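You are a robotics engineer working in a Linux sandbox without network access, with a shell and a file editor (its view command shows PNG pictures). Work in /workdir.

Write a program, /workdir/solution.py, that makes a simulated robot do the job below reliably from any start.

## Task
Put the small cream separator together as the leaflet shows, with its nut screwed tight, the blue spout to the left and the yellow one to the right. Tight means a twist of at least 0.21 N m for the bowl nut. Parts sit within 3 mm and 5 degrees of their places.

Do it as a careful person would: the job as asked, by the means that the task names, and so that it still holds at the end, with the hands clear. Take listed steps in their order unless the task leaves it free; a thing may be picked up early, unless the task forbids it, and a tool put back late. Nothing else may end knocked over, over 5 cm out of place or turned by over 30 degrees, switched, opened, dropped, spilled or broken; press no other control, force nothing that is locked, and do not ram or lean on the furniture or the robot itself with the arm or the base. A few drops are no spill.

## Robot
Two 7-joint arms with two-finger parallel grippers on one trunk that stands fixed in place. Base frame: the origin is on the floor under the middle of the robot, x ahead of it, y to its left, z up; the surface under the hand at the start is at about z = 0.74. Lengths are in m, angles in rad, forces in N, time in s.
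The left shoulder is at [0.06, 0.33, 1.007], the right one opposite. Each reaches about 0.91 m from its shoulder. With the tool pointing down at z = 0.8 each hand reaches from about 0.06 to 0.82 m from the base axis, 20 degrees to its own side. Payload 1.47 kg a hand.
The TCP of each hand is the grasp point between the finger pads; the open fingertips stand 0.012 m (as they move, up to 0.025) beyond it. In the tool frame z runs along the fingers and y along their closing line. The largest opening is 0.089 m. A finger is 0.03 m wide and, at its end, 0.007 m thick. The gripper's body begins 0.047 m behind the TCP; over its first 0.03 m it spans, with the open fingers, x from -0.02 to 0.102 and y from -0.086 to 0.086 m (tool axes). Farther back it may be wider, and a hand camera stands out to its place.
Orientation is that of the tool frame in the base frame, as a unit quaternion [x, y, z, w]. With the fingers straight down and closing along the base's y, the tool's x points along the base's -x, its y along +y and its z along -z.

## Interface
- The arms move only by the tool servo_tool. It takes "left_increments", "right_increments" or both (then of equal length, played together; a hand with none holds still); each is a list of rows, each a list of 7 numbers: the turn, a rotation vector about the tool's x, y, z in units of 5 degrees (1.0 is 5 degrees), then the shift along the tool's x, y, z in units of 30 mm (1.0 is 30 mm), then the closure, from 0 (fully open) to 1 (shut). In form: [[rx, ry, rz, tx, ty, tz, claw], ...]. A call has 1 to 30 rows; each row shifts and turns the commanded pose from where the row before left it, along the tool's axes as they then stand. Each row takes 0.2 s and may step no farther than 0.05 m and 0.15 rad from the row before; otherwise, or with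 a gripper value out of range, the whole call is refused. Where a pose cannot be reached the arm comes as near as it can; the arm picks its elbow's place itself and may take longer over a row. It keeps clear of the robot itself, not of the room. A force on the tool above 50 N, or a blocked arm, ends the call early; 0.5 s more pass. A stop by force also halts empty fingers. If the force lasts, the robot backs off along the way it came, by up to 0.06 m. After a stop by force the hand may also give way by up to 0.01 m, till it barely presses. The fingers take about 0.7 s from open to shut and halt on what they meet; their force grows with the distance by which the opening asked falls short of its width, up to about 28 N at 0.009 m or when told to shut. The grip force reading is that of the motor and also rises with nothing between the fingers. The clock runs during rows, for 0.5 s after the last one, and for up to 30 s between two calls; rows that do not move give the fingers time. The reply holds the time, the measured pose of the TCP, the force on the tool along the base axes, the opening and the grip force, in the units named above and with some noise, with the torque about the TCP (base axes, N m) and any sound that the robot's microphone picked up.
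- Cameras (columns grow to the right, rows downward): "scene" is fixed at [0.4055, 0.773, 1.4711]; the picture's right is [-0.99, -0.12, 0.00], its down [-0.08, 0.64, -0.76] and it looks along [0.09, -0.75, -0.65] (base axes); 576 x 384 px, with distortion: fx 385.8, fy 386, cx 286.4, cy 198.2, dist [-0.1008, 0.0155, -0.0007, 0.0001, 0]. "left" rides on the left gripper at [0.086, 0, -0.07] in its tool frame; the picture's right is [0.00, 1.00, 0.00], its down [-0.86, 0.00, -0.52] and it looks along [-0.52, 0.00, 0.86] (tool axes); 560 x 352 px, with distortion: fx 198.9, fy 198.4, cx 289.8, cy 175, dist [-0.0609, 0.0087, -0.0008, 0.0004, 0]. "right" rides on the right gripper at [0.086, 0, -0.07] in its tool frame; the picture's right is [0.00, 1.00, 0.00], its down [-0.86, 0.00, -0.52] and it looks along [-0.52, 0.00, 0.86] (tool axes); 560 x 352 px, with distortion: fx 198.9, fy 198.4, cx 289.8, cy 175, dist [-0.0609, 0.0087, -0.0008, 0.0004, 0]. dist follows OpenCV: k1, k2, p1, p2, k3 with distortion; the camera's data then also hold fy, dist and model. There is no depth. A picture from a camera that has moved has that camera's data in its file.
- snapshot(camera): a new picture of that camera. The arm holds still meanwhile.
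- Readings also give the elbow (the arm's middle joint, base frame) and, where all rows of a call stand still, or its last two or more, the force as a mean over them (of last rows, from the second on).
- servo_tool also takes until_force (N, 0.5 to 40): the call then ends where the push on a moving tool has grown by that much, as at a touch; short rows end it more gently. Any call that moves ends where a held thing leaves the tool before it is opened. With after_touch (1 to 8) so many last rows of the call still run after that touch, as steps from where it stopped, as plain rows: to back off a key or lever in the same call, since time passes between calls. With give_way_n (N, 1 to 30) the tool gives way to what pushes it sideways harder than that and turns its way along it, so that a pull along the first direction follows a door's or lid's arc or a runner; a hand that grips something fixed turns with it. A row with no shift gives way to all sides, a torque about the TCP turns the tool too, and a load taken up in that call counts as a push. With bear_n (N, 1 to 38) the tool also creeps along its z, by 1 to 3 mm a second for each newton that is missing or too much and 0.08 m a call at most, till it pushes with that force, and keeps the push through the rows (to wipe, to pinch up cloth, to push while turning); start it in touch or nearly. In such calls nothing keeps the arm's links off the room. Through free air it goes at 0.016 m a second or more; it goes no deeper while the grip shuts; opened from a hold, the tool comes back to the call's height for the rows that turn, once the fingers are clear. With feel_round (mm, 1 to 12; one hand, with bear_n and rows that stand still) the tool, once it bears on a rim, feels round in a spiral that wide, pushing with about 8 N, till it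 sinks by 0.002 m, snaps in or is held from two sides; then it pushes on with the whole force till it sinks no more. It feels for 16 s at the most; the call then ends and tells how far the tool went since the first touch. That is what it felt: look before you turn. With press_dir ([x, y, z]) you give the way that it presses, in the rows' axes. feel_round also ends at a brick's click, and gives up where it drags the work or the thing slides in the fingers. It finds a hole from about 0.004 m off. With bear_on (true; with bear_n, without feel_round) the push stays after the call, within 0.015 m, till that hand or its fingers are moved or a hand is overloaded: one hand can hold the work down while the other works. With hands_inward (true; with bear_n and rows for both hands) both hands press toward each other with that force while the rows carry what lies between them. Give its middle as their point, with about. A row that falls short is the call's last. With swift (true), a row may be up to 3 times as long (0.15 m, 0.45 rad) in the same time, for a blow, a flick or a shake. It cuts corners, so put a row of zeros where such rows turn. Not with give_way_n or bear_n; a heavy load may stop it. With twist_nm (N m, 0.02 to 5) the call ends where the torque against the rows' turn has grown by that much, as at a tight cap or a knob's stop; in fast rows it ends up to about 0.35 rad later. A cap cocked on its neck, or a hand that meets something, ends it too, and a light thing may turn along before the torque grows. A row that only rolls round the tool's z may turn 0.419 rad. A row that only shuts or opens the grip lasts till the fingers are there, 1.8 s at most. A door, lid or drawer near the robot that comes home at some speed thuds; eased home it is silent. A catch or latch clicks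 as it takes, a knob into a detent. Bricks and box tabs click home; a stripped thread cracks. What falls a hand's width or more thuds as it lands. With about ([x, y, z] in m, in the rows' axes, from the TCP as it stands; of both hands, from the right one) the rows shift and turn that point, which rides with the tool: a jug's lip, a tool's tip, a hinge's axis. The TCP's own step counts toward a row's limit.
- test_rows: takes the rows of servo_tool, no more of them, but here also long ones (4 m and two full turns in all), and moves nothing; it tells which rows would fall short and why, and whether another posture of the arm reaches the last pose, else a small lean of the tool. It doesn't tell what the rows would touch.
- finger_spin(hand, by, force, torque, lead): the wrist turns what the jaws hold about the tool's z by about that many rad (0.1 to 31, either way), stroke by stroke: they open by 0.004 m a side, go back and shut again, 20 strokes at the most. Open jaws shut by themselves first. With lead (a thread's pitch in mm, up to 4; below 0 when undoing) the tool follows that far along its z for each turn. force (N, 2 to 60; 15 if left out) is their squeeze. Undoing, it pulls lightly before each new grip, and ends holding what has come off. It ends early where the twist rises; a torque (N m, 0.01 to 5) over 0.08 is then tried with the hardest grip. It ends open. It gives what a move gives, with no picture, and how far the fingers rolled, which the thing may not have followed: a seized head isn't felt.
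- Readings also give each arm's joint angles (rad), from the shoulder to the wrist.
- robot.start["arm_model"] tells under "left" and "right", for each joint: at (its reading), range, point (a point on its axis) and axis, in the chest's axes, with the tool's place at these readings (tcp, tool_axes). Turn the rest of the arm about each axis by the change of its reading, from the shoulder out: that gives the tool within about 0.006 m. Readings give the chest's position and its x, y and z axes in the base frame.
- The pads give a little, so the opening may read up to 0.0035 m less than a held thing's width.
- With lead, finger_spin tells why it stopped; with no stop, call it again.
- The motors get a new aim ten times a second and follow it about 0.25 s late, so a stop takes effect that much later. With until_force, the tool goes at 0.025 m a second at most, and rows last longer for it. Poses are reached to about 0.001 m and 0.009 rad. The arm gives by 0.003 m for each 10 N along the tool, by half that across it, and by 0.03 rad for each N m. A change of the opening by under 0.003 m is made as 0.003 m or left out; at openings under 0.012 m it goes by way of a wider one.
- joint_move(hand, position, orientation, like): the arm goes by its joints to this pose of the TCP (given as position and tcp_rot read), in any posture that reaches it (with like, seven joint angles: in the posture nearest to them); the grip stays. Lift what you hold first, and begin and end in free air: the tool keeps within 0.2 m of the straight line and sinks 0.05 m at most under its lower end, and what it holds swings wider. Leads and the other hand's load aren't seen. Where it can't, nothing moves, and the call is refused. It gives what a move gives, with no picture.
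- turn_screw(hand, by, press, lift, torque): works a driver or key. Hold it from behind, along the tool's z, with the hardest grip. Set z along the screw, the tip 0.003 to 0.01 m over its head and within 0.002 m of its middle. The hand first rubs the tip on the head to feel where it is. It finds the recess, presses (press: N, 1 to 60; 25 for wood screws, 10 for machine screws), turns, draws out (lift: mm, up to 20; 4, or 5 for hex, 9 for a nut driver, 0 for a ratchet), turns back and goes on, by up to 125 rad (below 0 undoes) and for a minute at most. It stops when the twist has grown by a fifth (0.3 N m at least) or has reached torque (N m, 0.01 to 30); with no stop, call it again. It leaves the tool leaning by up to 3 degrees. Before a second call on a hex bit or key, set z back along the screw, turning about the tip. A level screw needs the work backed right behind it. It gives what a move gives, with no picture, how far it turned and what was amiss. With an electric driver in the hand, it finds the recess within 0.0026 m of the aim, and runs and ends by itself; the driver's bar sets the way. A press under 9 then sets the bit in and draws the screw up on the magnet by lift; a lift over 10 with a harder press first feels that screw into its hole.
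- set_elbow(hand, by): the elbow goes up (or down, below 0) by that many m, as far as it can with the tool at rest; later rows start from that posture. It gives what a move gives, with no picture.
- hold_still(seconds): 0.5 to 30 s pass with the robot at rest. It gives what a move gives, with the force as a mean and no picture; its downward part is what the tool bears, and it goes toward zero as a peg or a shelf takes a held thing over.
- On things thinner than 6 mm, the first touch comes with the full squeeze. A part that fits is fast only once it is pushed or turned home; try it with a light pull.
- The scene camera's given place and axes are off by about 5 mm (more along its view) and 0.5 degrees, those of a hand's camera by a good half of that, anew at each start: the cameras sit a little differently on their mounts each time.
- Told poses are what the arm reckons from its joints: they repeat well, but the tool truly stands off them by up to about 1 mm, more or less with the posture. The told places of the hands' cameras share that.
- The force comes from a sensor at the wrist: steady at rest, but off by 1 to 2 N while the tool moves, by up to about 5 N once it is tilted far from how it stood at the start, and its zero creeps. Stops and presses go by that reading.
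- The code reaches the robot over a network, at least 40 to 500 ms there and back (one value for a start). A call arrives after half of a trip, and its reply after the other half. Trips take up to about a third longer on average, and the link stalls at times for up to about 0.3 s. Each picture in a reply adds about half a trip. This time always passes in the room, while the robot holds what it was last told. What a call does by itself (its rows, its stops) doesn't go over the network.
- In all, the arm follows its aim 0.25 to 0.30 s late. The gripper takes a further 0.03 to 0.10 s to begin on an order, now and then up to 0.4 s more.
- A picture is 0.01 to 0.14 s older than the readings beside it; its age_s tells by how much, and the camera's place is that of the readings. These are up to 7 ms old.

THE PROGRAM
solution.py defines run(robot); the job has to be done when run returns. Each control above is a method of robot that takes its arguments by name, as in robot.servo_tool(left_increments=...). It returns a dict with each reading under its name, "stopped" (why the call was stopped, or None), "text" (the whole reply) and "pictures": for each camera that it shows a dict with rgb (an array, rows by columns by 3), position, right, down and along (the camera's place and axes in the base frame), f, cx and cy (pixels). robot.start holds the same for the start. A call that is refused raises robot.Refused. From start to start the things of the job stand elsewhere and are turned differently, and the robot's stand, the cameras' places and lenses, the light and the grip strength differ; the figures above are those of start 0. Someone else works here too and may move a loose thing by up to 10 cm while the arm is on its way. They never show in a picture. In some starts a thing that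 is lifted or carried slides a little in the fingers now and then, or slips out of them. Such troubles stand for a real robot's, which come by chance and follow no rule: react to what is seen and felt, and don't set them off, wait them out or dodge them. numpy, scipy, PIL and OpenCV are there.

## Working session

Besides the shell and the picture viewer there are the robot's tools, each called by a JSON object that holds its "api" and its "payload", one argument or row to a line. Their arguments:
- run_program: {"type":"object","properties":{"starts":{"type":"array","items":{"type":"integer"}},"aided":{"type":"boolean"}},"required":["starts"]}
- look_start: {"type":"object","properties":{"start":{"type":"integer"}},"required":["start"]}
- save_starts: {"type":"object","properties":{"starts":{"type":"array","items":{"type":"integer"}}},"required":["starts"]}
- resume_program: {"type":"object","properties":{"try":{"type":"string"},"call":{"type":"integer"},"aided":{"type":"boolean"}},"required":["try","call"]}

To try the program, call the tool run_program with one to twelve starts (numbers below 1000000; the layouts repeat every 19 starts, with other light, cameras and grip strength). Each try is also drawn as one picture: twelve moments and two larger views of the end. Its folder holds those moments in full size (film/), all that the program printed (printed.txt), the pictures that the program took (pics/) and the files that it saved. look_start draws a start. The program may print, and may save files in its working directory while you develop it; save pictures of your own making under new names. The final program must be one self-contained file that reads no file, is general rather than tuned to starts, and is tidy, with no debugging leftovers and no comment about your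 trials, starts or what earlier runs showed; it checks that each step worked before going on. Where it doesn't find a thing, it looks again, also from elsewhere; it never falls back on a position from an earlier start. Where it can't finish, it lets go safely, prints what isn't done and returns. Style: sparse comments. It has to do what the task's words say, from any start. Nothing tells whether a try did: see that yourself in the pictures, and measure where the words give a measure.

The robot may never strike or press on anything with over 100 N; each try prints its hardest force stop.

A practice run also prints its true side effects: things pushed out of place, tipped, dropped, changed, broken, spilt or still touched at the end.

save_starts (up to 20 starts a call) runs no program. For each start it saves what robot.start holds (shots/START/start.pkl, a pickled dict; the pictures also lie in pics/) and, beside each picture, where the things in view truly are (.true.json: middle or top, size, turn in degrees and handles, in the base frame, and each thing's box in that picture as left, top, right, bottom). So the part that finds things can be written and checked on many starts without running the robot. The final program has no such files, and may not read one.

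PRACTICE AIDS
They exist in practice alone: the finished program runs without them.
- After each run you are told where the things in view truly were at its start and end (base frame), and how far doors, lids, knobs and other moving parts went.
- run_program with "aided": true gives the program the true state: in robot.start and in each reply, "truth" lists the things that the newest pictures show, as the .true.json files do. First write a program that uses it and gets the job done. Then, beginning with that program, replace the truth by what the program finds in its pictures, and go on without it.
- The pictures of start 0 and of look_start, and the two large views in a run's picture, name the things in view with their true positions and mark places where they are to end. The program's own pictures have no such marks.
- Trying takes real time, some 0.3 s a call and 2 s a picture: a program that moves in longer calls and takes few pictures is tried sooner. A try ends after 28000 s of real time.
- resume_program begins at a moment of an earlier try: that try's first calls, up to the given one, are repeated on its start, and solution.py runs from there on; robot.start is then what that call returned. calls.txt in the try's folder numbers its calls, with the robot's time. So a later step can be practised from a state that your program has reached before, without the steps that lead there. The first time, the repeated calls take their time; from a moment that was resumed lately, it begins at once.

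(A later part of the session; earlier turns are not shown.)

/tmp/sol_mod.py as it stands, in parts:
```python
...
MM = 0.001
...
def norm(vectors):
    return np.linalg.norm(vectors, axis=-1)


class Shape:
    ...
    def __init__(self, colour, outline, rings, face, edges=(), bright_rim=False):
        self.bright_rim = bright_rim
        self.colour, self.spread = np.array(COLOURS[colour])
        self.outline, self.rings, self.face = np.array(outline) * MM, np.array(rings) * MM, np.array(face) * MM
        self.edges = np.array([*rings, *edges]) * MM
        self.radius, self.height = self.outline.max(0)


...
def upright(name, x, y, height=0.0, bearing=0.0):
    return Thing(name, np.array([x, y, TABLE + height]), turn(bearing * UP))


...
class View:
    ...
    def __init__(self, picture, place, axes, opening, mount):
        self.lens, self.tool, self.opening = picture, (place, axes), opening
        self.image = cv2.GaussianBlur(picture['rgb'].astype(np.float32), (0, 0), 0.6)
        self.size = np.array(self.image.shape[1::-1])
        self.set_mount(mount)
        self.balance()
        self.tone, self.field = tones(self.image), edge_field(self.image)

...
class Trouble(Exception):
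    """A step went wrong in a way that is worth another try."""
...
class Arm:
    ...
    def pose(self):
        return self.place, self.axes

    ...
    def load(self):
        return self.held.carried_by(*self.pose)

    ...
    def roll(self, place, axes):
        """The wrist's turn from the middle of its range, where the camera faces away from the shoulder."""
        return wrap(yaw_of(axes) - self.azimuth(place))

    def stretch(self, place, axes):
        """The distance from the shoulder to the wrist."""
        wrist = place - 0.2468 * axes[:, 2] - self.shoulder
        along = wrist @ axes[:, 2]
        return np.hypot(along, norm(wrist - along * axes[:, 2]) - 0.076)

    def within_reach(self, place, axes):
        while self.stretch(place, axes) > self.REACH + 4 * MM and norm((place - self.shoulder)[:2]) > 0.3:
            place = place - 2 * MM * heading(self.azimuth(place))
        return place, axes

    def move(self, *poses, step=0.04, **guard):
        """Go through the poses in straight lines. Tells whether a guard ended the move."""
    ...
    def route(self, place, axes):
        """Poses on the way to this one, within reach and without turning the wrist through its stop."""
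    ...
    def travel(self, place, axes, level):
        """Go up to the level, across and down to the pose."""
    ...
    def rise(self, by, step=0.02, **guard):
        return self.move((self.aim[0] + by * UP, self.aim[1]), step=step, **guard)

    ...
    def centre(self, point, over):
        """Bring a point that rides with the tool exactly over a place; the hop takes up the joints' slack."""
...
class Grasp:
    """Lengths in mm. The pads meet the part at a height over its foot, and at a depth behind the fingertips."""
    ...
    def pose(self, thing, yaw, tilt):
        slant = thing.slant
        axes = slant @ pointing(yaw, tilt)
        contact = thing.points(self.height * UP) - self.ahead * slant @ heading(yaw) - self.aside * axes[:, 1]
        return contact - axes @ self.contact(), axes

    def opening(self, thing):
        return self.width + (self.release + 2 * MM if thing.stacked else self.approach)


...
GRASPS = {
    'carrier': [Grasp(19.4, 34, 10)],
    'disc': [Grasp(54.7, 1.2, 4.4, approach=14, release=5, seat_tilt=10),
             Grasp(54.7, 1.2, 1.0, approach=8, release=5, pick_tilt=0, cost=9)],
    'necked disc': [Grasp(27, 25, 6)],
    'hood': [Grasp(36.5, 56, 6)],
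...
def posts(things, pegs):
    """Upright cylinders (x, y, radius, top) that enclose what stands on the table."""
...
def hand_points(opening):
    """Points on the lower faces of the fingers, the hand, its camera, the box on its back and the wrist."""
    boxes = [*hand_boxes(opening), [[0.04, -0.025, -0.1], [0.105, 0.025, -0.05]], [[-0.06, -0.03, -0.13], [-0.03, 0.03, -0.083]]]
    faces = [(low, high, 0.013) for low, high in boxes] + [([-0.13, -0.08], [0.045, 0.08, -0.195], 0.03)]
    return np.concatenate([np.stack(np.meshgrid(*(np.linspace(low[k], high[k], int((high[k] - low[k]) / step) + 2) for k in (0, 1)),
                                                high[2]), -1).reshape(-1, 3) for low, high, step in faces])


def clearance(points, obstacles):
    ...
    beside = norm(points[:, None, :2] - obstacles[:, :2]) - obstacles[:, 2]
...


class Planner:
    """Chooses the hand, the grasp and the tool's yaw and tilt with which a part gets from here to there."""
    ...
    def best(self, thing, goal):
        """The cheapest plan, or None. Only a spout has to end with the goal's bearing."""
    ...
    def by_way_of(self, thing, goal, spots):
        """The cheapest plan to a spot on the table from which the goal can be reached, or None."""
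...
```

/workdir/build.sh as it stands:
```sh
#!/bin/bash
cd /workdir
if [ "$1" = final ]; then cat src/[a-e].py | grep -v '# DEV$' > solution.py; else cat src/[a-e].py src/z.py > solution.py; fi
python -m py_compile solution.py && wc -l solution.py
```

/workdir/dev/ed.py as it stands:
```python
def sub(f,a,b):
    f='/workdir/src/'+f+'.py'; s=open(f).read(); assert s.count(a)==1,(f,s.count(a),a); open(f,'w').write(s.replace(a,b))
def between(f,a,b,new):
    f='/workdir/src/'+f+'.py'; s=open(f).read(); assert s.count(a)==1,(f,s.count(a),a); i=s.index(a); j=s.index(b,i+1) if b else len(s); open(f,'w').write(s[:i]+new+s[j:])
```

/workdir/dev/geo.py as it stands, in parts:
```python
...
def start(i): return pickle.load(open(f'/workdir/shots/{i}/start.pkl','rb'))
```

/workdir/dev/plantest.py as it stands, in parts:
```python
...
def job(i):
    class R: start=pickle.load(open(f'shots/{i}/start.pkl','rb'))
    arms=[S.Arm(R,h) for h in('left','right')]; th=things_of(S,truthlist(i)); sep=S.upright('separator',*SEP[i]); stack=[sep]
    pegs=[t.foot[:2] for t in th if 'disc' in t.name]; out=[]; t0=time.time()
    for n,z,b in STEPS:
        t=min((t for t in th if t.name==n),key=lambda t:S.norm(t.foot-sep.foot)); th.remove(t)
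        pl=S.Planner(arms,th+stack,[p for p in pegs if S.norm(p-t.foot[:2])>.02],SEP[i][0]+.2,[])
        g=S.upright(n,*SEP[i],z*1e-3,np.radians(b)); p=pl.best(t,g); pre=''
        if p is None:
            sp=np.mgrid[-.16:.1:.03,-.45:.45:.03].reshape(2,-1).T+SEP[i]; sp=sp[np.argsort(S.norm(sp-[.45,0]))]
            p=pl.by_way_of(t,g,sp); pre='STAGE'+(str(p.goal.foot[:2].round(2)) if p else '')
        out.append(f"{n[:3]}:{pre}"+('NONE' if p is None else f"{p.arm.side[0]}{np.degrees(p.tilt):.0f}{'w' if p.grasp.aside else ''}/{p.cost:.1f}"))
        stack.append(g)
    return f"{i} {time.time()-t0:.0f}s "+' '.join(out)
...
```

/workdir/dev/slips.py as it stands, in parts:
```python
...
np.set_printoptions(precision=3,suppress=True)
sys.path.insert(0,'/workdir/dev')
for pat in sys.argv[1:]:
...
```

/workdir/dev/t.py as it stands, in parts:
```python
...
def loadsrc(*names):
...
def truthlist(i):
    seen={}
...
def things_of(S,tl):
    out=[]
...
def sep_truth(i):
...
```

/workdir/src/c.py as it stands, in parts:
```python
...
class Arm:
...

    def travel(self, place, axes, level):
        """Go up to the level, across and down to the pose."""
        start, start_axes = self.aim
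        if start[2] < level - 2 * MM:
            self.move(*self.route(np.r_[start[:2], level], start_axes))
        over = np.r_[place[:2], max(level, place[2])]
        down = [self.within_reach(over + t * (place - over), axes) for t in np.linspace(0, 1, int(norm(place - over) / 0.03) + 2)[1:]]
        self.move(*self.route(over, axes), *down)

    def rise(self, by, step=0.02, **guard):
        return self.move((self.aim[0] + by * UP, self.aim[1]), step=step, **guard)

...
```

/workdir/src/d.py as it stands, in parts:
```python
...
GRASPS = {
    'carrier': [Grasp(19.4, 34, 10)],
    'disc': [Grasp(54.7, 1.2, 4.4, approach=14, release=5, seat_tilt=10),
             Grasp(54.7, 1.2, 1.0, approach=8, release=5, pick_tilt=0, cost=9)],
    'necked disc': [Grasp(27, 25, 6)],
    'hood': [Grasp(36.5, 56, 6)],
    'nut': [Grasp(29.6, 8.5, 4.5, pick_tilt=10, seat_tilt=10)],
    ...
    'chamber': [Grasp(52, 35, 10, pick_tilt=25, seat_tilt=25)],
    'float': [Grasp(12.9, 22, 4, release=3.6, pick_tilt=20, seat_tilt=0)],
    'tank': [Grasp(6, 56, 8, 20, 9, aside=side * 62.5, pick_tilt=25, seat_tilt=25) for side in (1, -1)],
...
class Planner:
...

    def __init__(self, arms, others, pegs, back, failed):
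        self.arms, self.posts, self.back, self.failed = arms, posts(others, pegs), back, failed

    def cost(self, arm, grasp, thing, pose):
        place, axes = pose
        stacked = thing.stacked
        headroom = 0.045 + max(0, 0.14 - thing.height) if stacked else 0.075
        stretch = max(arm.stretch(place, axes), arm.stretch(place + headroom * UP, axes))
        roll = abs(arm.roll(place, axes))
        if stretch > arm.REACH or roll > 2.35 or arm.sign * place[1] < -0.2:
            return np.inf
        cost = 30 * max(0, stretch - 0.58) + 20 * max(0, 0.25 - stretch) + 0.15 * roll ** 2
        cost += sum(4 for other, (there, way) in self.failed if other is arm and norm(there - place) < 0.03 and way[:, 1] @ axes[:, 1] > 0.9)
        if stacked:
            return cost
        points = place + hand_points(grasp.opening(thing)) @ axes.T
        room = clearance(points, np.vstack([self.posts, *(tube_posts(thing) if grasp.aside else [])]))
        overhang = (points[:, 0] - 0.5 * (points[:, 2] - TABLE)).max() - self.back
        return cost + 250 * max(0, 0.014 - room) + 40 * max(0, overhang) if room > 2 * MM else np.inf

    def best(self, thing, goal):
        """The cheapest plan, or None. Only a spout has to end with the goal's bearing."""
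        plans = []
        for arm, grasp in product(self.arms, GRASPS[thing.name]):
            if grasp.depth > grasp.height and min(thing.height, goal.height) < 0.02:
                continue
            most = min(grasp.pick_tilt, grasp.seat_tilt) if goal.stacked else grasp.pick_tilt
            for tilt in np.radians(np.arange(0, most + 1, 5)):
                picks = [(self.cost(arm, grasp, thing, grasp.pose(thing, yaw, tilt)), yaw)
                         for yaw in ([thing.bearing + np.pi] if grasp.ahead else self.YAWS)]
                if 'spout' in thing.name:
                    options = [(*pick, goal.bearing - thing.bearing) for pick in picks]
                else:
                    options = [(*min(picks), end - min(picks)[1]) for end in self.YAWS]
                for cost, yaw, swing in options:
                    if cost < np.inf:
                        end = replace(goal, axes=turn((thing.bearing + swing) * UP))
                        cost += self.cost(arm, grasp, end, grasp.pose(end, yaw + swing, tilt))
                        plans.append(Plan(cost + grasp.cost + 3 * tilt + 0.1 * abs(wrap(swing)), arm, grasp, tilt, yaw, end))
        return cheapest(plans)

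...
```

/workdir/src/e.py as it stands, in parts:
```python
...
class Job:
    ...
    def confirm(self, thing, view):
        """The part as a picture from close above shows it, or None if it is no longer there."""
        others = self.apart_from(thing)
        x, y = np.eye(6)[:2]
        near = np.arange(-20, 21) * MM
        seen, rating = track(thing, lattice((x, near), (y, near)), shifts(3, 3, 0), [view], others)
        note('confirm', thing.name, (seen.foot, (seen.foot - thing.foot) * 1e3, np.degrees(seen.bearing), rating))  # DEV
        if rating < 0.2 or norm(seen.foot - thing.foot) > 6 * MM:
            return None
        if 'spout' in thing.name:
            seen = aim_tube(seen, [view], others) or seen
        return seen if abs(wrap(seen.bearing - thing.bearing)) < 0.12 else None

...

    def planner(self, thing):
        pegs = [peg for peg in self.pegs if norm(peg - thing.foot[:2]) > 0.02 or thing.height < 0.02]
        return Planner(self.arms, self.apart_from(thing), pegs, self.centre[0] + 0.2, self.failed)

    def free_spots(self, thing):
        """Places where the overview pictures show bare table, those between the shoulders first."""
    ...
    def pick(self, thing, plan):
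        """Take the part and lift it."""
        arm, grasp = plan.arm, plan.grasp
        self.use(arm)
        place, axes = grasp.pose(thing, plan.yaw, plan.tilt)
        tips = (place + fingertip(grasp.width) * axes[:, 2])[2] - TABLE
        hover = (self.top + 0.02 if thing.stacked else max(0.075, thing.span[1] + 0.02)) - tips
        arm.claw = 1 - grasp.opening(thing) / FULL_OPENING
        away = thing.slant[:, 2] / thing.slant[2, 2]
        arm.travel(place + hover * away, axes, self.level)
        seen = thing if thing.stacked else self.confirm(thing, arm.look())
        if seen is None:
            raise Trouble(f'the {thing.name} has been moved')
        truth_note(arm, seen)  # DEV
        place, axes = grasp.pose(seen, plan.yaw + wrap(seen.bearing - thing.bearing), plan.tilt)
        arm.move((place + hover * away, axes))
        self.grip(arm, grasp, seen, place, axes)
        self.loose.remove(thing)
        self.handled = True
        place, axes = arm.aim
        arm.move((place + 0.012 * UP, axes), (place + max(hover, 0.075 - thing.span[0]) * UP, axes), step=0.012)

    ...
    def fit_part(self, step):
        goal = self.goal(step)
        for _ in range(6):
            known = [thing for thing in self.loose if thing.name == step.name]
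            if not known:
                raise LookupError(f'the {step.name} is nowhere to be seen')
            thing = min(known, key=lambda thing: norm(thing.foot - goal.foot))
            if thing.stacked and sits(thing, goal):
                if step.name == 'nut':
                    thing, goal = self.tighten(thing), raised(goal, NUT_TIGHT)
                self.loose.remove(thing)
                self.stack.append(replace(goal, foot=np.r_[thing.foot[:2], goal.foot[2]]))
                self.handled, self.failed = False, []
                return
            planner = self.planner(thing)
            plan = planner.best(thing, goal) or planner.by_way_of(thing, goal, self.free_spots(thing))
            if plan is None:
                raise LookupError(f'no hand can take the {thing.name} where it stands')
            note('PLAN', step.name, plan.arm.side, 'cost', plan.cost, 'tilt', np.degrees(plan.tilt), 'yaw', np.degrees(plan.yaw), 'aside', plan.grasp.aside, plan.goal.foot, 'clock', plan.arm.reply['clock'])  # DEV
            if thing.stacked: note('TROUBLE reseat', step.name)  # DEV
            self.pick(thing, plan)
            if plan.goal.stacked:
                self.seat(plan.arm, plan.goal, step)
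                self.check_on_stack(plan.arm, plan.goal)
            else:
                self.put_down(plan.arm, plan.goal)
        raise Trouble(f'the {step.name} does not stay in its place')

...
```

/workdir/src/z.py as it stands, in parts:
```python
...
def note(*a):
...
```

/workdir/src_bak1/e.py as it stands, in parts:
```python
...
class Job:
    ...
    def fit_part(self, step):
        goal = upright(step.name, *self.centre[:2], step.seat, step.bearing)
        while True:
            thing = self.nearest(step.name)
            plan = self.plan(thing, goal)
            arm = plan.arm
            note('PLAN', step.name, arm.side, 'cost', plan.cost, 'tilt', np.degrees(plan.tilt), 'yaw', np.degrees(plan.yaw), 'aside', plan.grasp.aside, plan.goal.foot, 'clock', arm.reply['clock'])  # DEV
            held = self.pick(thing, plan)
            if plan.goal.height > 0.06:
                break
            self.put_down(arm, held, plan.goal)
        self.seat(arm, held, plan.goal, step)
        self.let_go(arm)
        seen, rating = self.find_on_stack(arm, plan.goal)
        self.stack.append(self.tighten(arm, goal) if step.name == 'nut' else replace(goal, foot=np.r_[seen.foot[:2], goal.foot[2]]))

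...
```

```bash
cd /workdir && cat > dev/pt2.py <<'E'
import sys; sys.path.insert(0,'dev')
from t import *
S=loadsrc('a','b','c','d')
STEPS=[('carrier',92,0)]+[('disc',96+4*k,0) for k in range(5)]+[('necked disc',116,0),('hood',92,0),('nut',163,0),('blue spout',116,90),('yellow spout',138,-90),('chamber',160,0),('float',178,0),('tank',196,0)]
for i in (3,6,18):
    class R: start=pickle.load(open(f'shots/{i}/start.pkl','rb'))
    arms=[S.Arm(R,h) for h in('left','right')]; th=things_of(S,truthlist(i)); sp=sep_truth(i); sep=S.upright('separator',*sp)
    t=[t for t in th if t.name=='float'][0]; print(i,sp,t.foot, t.foot[:2]-sp)
    g=S.GRASPS['float'][0]
    for n in (0,12):
      stack=[sep]+[S.upright(n,*sp,z*1e-3,np.radians(b)) for n,z,b in STEPS[:n]]
      pl=S.Planner(arms,stack+[o for o in th if o.name=='tank'],[],sp[0]+.2,[])
      for arm in arms:
        for tilt in (0,10,20,30):
            o=''
            for yaw in range(-180,180,15):
                place,axes=g.pose(t,np.radians(yaw),np.radians(tilt)); P=place+S.hand_points(g.opening(t))@axes.T
                st=max(arm.stretch(place,axes),arm.stretch(place+.075*S.UP,axes))
                if st<arm.REACH and abs(arm.roll(place,axes))<2.35: o+=f' {yaw}:{S.clearance(P,pl.posts)*1e3:.0f}/{S.clearance(P[:-49],pl.posts)*1e3:.0f}'
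            if o: print(' ',n,arm.side,tilt,o)
print(len(S.hand_points(.03)), (S.hand_points(.03)[:,2]<-.19).sum())
E
python dev/pt2.py; grep "PLAN float" runs/016_start3/notes.txt
```

```text
3 [0.63 0.  ] [0.58   0.114  0.7401] [-0.05   0.114]
  0 left 0  -150:14/14 -135:6/6 -120:4/4 -105:3/3 -90:-23/-23 -75:-29/-29 -60:-29/-29 -45:-27/-27 -30:-1/-1 -15:4/4 0:5/5 15:13/13 30:14/14 45:6/6 60:4/4 75:11/11 90:8/8 105:13/13
  0 left 10  -150:14/14 -135:9/9 -120:13/13 -105:3/3 -90:-12/-12 -75:-12/-12 -60:-12/-12 -45:-12/-12 -30:-0/-0 -15:15/15 0:9/9 15:13/13 30:14/14 45:6/6 60:-3/-3 75:1/1 90:-8/-8 105:-4/-4
  0 left 20  -150:14/14 -135:15/15 -120:18/18 -105:8/8 -90:3/3 -75:3/3 -60:3/3 -45:3/3 -30:5/5 -15:18/18 0:16/16 15:13/13 30:14/14 45:6/6 60:-7/-7 75:-9/-9 90:-20/-20 105:-19/-19
  0 left 30  -150:16/16 -135:19/19 -120:18/18 -105:17/17 -90:14/14 -75:18/18 -60:18/18 -45:14/14 -30:16/16 -15:18/18 0:19/19 15:17/17 30:14/14 45:6/6 60:-9/-9 75:-16/-16 90:-28/-28 105:-31/-31
  0 right 0  -90:-23/-23 -75:-29/-29 -60:-29/-29 -45:-27/-27 -30:-1/-1 -15:4/4 0:5/5 15:13/13 30:14/14 45:6/6 60:4/4 75:11/11 90:8/8 105:13/13 120:14/14 135:8/8 150:9/9 165:4/4
  0 right 10  -60:-12/-12 -45:-12/-12 -30:-0/-0 -15:15/15 0:9/9 15:13/13 30:14/14 45:6/6 60:-3/-3 75:1/1 90:-8/-8 105:-4/-4 120:-3/-3 135:-8/-8 150:-1/-1
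  0 right 20  -45:3/3 -30:5/5 -15:18/18 0:16/16 15:13/13 30:14/14 45:6/6 60:-7/-7 75:-9/-9 90:-20/-20 105:-19/-19 120:-18/-18 135:-22/-22
  0 right 30  -45:14/14 -30:16/16 -15:18/18 0:19/19 15:17/17 30:14/14 45:6/6 60:-9/-9 75:-16/-16 90:-28/-28 105:-31/-31 120:-30/-30 135:-31/-31
  12 left 0  -150:-7/-7 -135:-6/-6 -120:-7/-7 -105:-7/-7 -90:-23/-23 -75:-30/-30 -60:-30/-30 -45:-27/-27 -30:-8/-8 -15:-6/-6 0:-5/-5 15:-7/-7 30:-7/-7 45:-6/-6 60:-7/-7 75:-7/-7 90:-7/-7 105:-3/-3
  12 left 10  -150:-7/-7 -135:-8/-8 -120:-7/-7 -105:-7/-7 -90:-15/-15 -75:-16/-16 -60:-16/-16 -45:-17/-17 -30:-8/-8 -15:-8/-8 0:-5/-5 15:-1/-1 30:-7/-7 45:-6/-6 60:-7/-7 75:-8/-8 90:-8/-8 105:-7/-7
  12 left 20  -150:-8/-8 -135:-8/-8 -120:-7/-7 -105:-3/-3 -90:-2/-2 -75:0/0 -60:-7/-7 -45:-6/-6 -30:-7/-7 -15:-6/-6 0:-3/-3 15:-3/-3 30:2/2 45:-4/-4 60:-7/-7 75:-9/-9 90:-20/-20 105:-19/-19
  12 left 30  -150:-8/-8 -135:-8/-8 -120:-5/-5 -105:1/1 -90:13/13 -75:3/3 -60:-3/-3 -45:-5/-5 -30:-3/-3 -15:-3/-3 0:-3/-3 15:-2/-2 30:8/8 45:2/2 60:-9/-9 75:-16/-16 90:-28/-28 105:-31/-31
  12 right 0  -90:-23/-23 -75:-30/-30 -60:-30/-30 -45:-27/-27 -30:-8/-8 -15:-6/-6 0:-5/-5 15:-7/-7 30:-7/-7 45:-6/-6 60:-7/-7 75:-7/-7 90:-7/-7 105:-3/-3 120:-8/-8 135:-6/-6 150:-5/-5 165:-6/-6
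  12 right 10  -60:-16/-16 -45:-17/-17 -30:-8/-8 -15:-8/-8 0:-5/-5 15:-1/-1 30:-7/-7 45:-6/-6 60:-7/-7 75:-8/-8 90:-8/-8 105:-7/-7 120:-8/-8 135:-9/-9 150:-8/-8
  12 right 20  -45:-6/-6 -30:-7/-7 -15:-6/-6 0:-3/-3 15:-3/-3 30:2/2 45:-4/-4 60:-7/-7 75:-9/-9 90:-20/-20 105:-19/-19 120:-18/-18 135:-22/-22
  12 right 30  -45:-5/-5 -30:-3/-3 -15:-3/-3 0:-3/-3 15:-2/-2 30:8/8 45:2/2 60:-9/-9 75:-16/-16 90:-28/-28 105:-31/-31 120:-30/-30 135:-31/-31
6 [0.63 0.1 ] [0.725  0.031  0.7401] [ 0.095 -0.069]
  0 left 10  -75:-6/-6 -60:-8/-8 -45:-8/-8 -30:-8/-8 -15:-8/-8 0:-7/-7 15:-11/-11 30:-3/-3
  0 left 20  -90:-14/-14 -75:-16/-16 -60:-23/-23 -45:-23/-23 -30:-23/-23 -15:-23/-23 0:-14/-14 15:-16/-16 30:-3/-3 45:4/4
  0 left 30  -90:-15/-15 -75:-23/-23 -60:-32/-32 -45:-38/-38 -30:-36/-36 -15:-37/-37 0:-22/-22 15:-18/-18 30:-3/-3 45:6/6
  0 right 20  -15:-23/-23 0:-14/-14 15:-16/-16 30:-3/-3 45:4/4 60:7/7 75:8/8
  0 right 30  -30:-36/-36 -15:-37/-37 0:-22/-22 15:-18/-18 30:-3/-3 45:6/6 60:9/9 75:15/15 90:15/15
  12 left 10  -75:-6/-6 -60:-14/-14 -45:-10/-10 -30:-9/-9 -15:-14/-14 0:-7/-7 15:-11/-11 30:-3/-3
  12 left 20  -90:-14/-14 -75:-16/-16 -60:-26/-26 -45:-25/-25 -30:-24/-24 -15:-28/-28 0:-14/-14 15:-16/-16 30:-5/-5 45:2/2
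  12 left 30  -90:-15/-15 -75:-23/-23 -60:-32/-32 -45:-38/-38 -30:-36/-36 -15:-37/-37 0:-22/-22 15:-18/-18 30:-4/-4 45:-5/-5
  12 right 20  -15:-28/-28 0:-14/-14 15:-16/-16 30:-5/-5 45:2/2 60:5/5 75:8/8
  12 right 30  -30:-36/-36 -15:-37/-37 0:-22/-22 15:-18/-18 30:-4/-4 45:-5/-5 60:0/0 75:15/15 90:15/15
18 [0.53 0.  ] [ 0.427  -0.022   0.7401] [-0.103 -0.022]
  0 left 0  -165:4/4 -150:4/4 -135:0/0 -120:-13/-13 -105:-15/-15 -90:-7/-7 -75:-4/-4 -60:-9/-9 -45:-16/-16 -30:-8/-8 -15:-27/-27 0:-29/-29 15:-29/-29 30:-29/-29 45:-17/-17 60:-13/-13 75:-15/-15 90:-7/-7
  0 left 10  -165:-8/-8 -150:-8/-8 -135:-11/-11 -120:-22/-22 -105:-16/-16 -90:-7/-7 -75:-5/-5 -60:-9/-9 -45:-7/-7 -30:-4/-4 -15:-15/-15 0:-15/-15 15:-14/-14 30:-15/-15 45:-13/-13 60:-1/-1 75:-9/-9 90:-7/-7
  0 left 20  -165:-23/-23 -150:-23/-23 -135:-22/-22 -120:-29/-29 -105:-16/-16 -90:-7/-7 -75:-4/-4 -60:-5/-5 -45:4/4 -30:-1/-1 -15:-4/-4 0:-1/-1 15:-1/-1 30:-3/-3 45:-3/-3 60:3/3 75:-0/-0 90:-6/-6
  0 left 30  -165:-40/-40 -150:-40/-40 -135:-30/-30 -120:-32/-32 -105:-16/-16 -90:-7/-7 -75:-4/-4 -60:3/3 -45:9/9 -30:9/9 -15:9/9 0:9/9 15:9/9 30:9/9 45:9/9 60:9/9 75:8/8 90:-0/-0
  0 right 0  -90:-7/-7 -75:-4/-4 -60:-9/-9 -45:-16/-16 -30:-8/-8 -15:-27/-27 0:-29/-29 15:-29/-29 30:-29/-29 45:-17/-17 60:-13/-13 75:-15/-15 90:-7/-7 105:-4/-4 120:-9/-9 135:-16/-16 150:-8/-8 165:4/4
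  0 right 10  -90:-7/-7 -75:-5/-5 -60:-9/-9 -45:-7/-7 -30:-4/-4 -15:-15/-15 0:-15/-15 15:-14/-14 30:-15/-15 45:-13/-13 60:-1/-1 75:-9/-9 90:-7/-7 105:-4/-4 120:-10/-10 135:-21/-21 150:-20/-20 165:-8/-8
  0 right 20  -90:-7/-7 -75:-4/-4 -60:-5/-5 -45:4/4 -30:-1/-1 -15:-4/-4 0:-1/-1 15:-1/-1 30:-3/-3 45:-3/-3 60:3/3 75:-0/-0 90:-6/-6 105:-5/-5 120:-10/-10 135:-21/-21 150:-29/-29 165:-23/-23
  0 right 30  -90:-7/-7 -75:-4/-4 -60:3/3 -45:9/9 -30:9/9 -15:9/9 0:9/9 15:9/9 30:9/9 45:9/9 60:9/9 75:8/8 90:-0/-0 105:-5/-5 120:-10/-10 135:-22/-22 150:-36/-36 165:-32/-32
  12 left 0  -165:-4/-4 -150:-9/-9 -135:-10/-10 -120:-13/-13 -105:-15/-15 -90:-7/-7 -75:-4/-4 -60:-9/-9 -45:-16/-16 -30:-8/-8 -15:-27/-27 0:-45/-45 15:-44/-44 30:-40/-40 45:-17/-17 60:-13/-13 75:-15/-15 90:-7/-7
  12 left 10  -165:-21/-21 -150:-26/-26 -135:-20/-20 -120:-22/-22 -105:-16/-16 -90:-7/-7 -75:-5/-5 -60:-9/-9 -45:-7/-7 -30:-4/-4 -15:-26/-26 0:-37/-37 15:-34/-34 30:-37/-37 45:-17/-17 60:-1/-1 75:-9/-9 90:-7/-7
  12 left 20  -165:-36/-36 -150:-40/-40 -135:-22/-22 -120:-29/-29 -105:-16/-16 -90:-7/-7 -75:-4/-4 -60:-5/-5 -45:4/4 -30:-3/-3 -15:-19/-19 0:-20/-20 15:-18/-18 30:-22/-22 45:-14/-14 60:3/3 75:-0/-0 90:-6/-6
  12 left 30  -165:-48/-48 -150:-44/-44 -135:-30/-30 -120:-32/-32 -105:-16/-16 -90:-7/-7 -75:-4/-4 -60:3/3 -45:9/9 -30:2/2 -15:-4/-4 0:-1/-1 15:1/1 30:-4/-4 45:-3/-3 60:6/6 75:8/8 90:-0/-0
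  12 right 0  -90:-7/-7 -75:-4/-4 -60:-9/-9 -45:-16/-16 -30:-8/-8 -15:-27/-27 0:-45/-45 15:-44/-44 30:-40/-40 45:-17/-17 60:-13/-13 75:-15/-15 90:-7/-7 105:-4/-4 120:-9/-9 135:-16/-16 150:-8/-8 165:-11/-11
  12 right 10  -90:-7/-7 -75:-5/-5 -60:-9/-9 -45:-7/-7 -30:-4/-4 -15:-26/-26 0:-37/-37 15:-34/-34 30:-37/-37 45:-17/-17 60:-1/-1 75:-9/-9 90:-7/-7 105:-4/-4 120:-10/-10 135:-21/-21 150:-20/-20 165:-25/-25
  12 right 20  -90:-7/-7 -75:-4/-4 -60:-5/-5 -45:4/4 -30:-3/-3 -15:-19/-19 0:-20/-20 15:-18/-18 30:-22/-22 45:-14/-14 60:3/3 75:-0/-0 90:-6/-6 105:-5/-5 120:-10/-10 135:-21/-21 150:-29/-29 165:-31/-31
  12 right 30  -90:-7/-7 -75:-4/-4 -60:3/3 -45:9/9 -30:2/2 -15:-4/-4 0:-1/-1 15:1/1 30:-4/-4 45:-3/-3 60:6/6 75:8/8 90:-0/-0 105:-5/-5 120:-10/-10 135:-22/-22 150:-36/-36 165:-32/-32
313 49
```

```bash
cd /workdir && python - <<'E'
import sys; sys.path.insert(0,'/workdir/dev')
from ed import *
sub('e','if rating < 0.2 or norm','if rating < 0.17 or norm')
sub('d',"release=3.6, pick_tilt=20, seat_tilt=0","release=3.6, pick_tilt=40, seat_tilt=0")
sub('d',"Grasp(19.4, 34, 10)]","Grasp(19.4, 34, 10, pick_tilt=35)]")
sub('d',"Grasp(36.5, 56, 6)]","Grasp(36.5, 56, 6, pick_tilt=25)]")
sub('d',"Grasp(27, 25, 6)]","Grasp(27, 25, 6, pick_tilt=25)]")
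sub('d','''        plans = []
        for x, y in spots:
            for swing''','''        plans = []
        for x, y in spots if self.best(thing, upright(thing.name, *thing.foot[:2], bearing=thing.bearing)) else []:
            for swing''')
sub('d','''    def __init__(self, arms, others, pegs, back, failed):
        self.arms, self.posts, self.back, self.failed = arms, posts(others, pegs), back, failed
''','''    def __init__(self, arms, others, pegs, back, failed, least_room):
        self.arms, self.posts, self.back = arms, posts(others, pegs), back
        self.failed, self.least_room = failed, least_room
''')
sub('d','if room > 2 * MM else np.inf','if room > self.least_room else np.inf')
sub('e','''    def planner(self, thing):''','''    def planner(self, thing, least_room=2 * MM):''')
sub('e','''self.centre[0] + 0.2, self.failed)
''','''self.centre[0] + 0.2, self.failed, least_room)

    def plan(self, thing, goal):
        """The planner's outlines are generous, so a tight fit is tried by touch where nothing else is left."""
        for least_room in 2 * MM, -8 * MM:
            planner = self.planner(thing, least_room)
            plan = planner.best(thing, goal) or planner.by_way_of(thing, goal, self.free_spots(thing))
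            if plan:
                return plan
        raise LookupError(f'no hand can take the {thing.name} where it stands')
''')
between('e','''            planner = self.planner(thing)
            plan = planner.best''',"            note('PLAN'",'''            plan = self.plan(thing, goal)
''')
sub('e','''        arm.travel(place + hover * away, axes, self.level)
''','''        beside_stack = not thing.stacked and norm((place - self.centre)[:2]) < 0.17
        if arm.travel(place + hover * away, axes, self.level, feeling=beside_stack):
            self.failed.append((arm, (place, axes)))
            raise Trouble(f'the hand met something on its way to the {thing.name}')
''')
between('c','    def travel(','    def rise(','''    def travel(self, place, axes, level, feeling=False):
        """Go up to the level, across and down to the pose; if feeling, tells whether something was touched going down."""
        start, start_axes = self.aim
        if start[2] < level - 2 * MM:
            self.move(*self.route(np.r_[start[:2], level], start_axes))
        over = np.r_[place[:2], max(level, place[2])]
        down = [self.within_reach(over + t * (place - over), axes) for t in np.linspace(0, 1, int(norm(place - over) / 0.03) + 2)[1:]]
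        self.move(*self.route(over, axes), *([] if feeling else down))
        return feeling and self.move(*down, step=5 * MM, until_force=4)

''')
E
./build.sh; sed -i 's/SEP\[i\]\[0\]+.2,\[\])/SEP[i][0]+.2,[],.002)/' dev/plantest.py && python dev/plantest.py | grep -o "^[0-9]* [0-9]*s\|car:[^ ]*\|flo.*" | paste - - -
```

```text
1280 solution.py
0 5s	car:l0/0.0	flo:l0/0.1 tan:r0w/0.1
1 5s	car:r0/0.0	flo:l0/0.5 tan:r0w/0.0
2 4s	car:l20/2.1	flo:l0/0.1 tan:r25w/1.9
3 13s	car:r10/0.5	flo:STAGE[ 0.47 -0.03]l35/3.7 tan:r10w/0.6
4 4s	car:l10/0.6	flo:r0/0.0 tan:r0w/0.1
5 5s	car:l0/0.0	flo:l0/1.1 tan:r5w/0.4
6 9s	car:l0/0.0	flo:STAGE[0.47 0.04]r35/2.9 tan:r25w/1.4
7 5s	car:l0/0.1	flo:l0/0.7 tan:r0w/0.1
8 4s	car:l0/0.0	flo:r0/1.8 tan:r0w/0.1
9 4s	car:l0/0.0	flo:r0/0.4 tan:r0w/0.1
10 5s	car:r0/0.0	flo:l0/0.0 tan:r0w/0.1
11 5s	car:l5/0.3	flo:l0/0.9 tan:r15w/1.1
12 4s	car:l0/0.0	flo:l0/0.0 tan:r0w/0.3
13 4s	car:l0/0.2	flo:l0/0.0 tan:r20w/1.2
14 4s	car:l0/0.1	flo:r0/0.3 tan:r0w/0.1
15 3s	car:r5/0.3	flo:r0/1.8 tan:r0w/0.3
16 3s	car:l0/0.0	flo:l0/0.0 tan:r0w/0.3
17 3s	car:l0/0.0	flo:r0/0.4 tan:r0w/0.1
18 13s	car:r0/0.0	flo:STAGE[0.4  0.03]r40/2.1 tan:r0w/0.1
```

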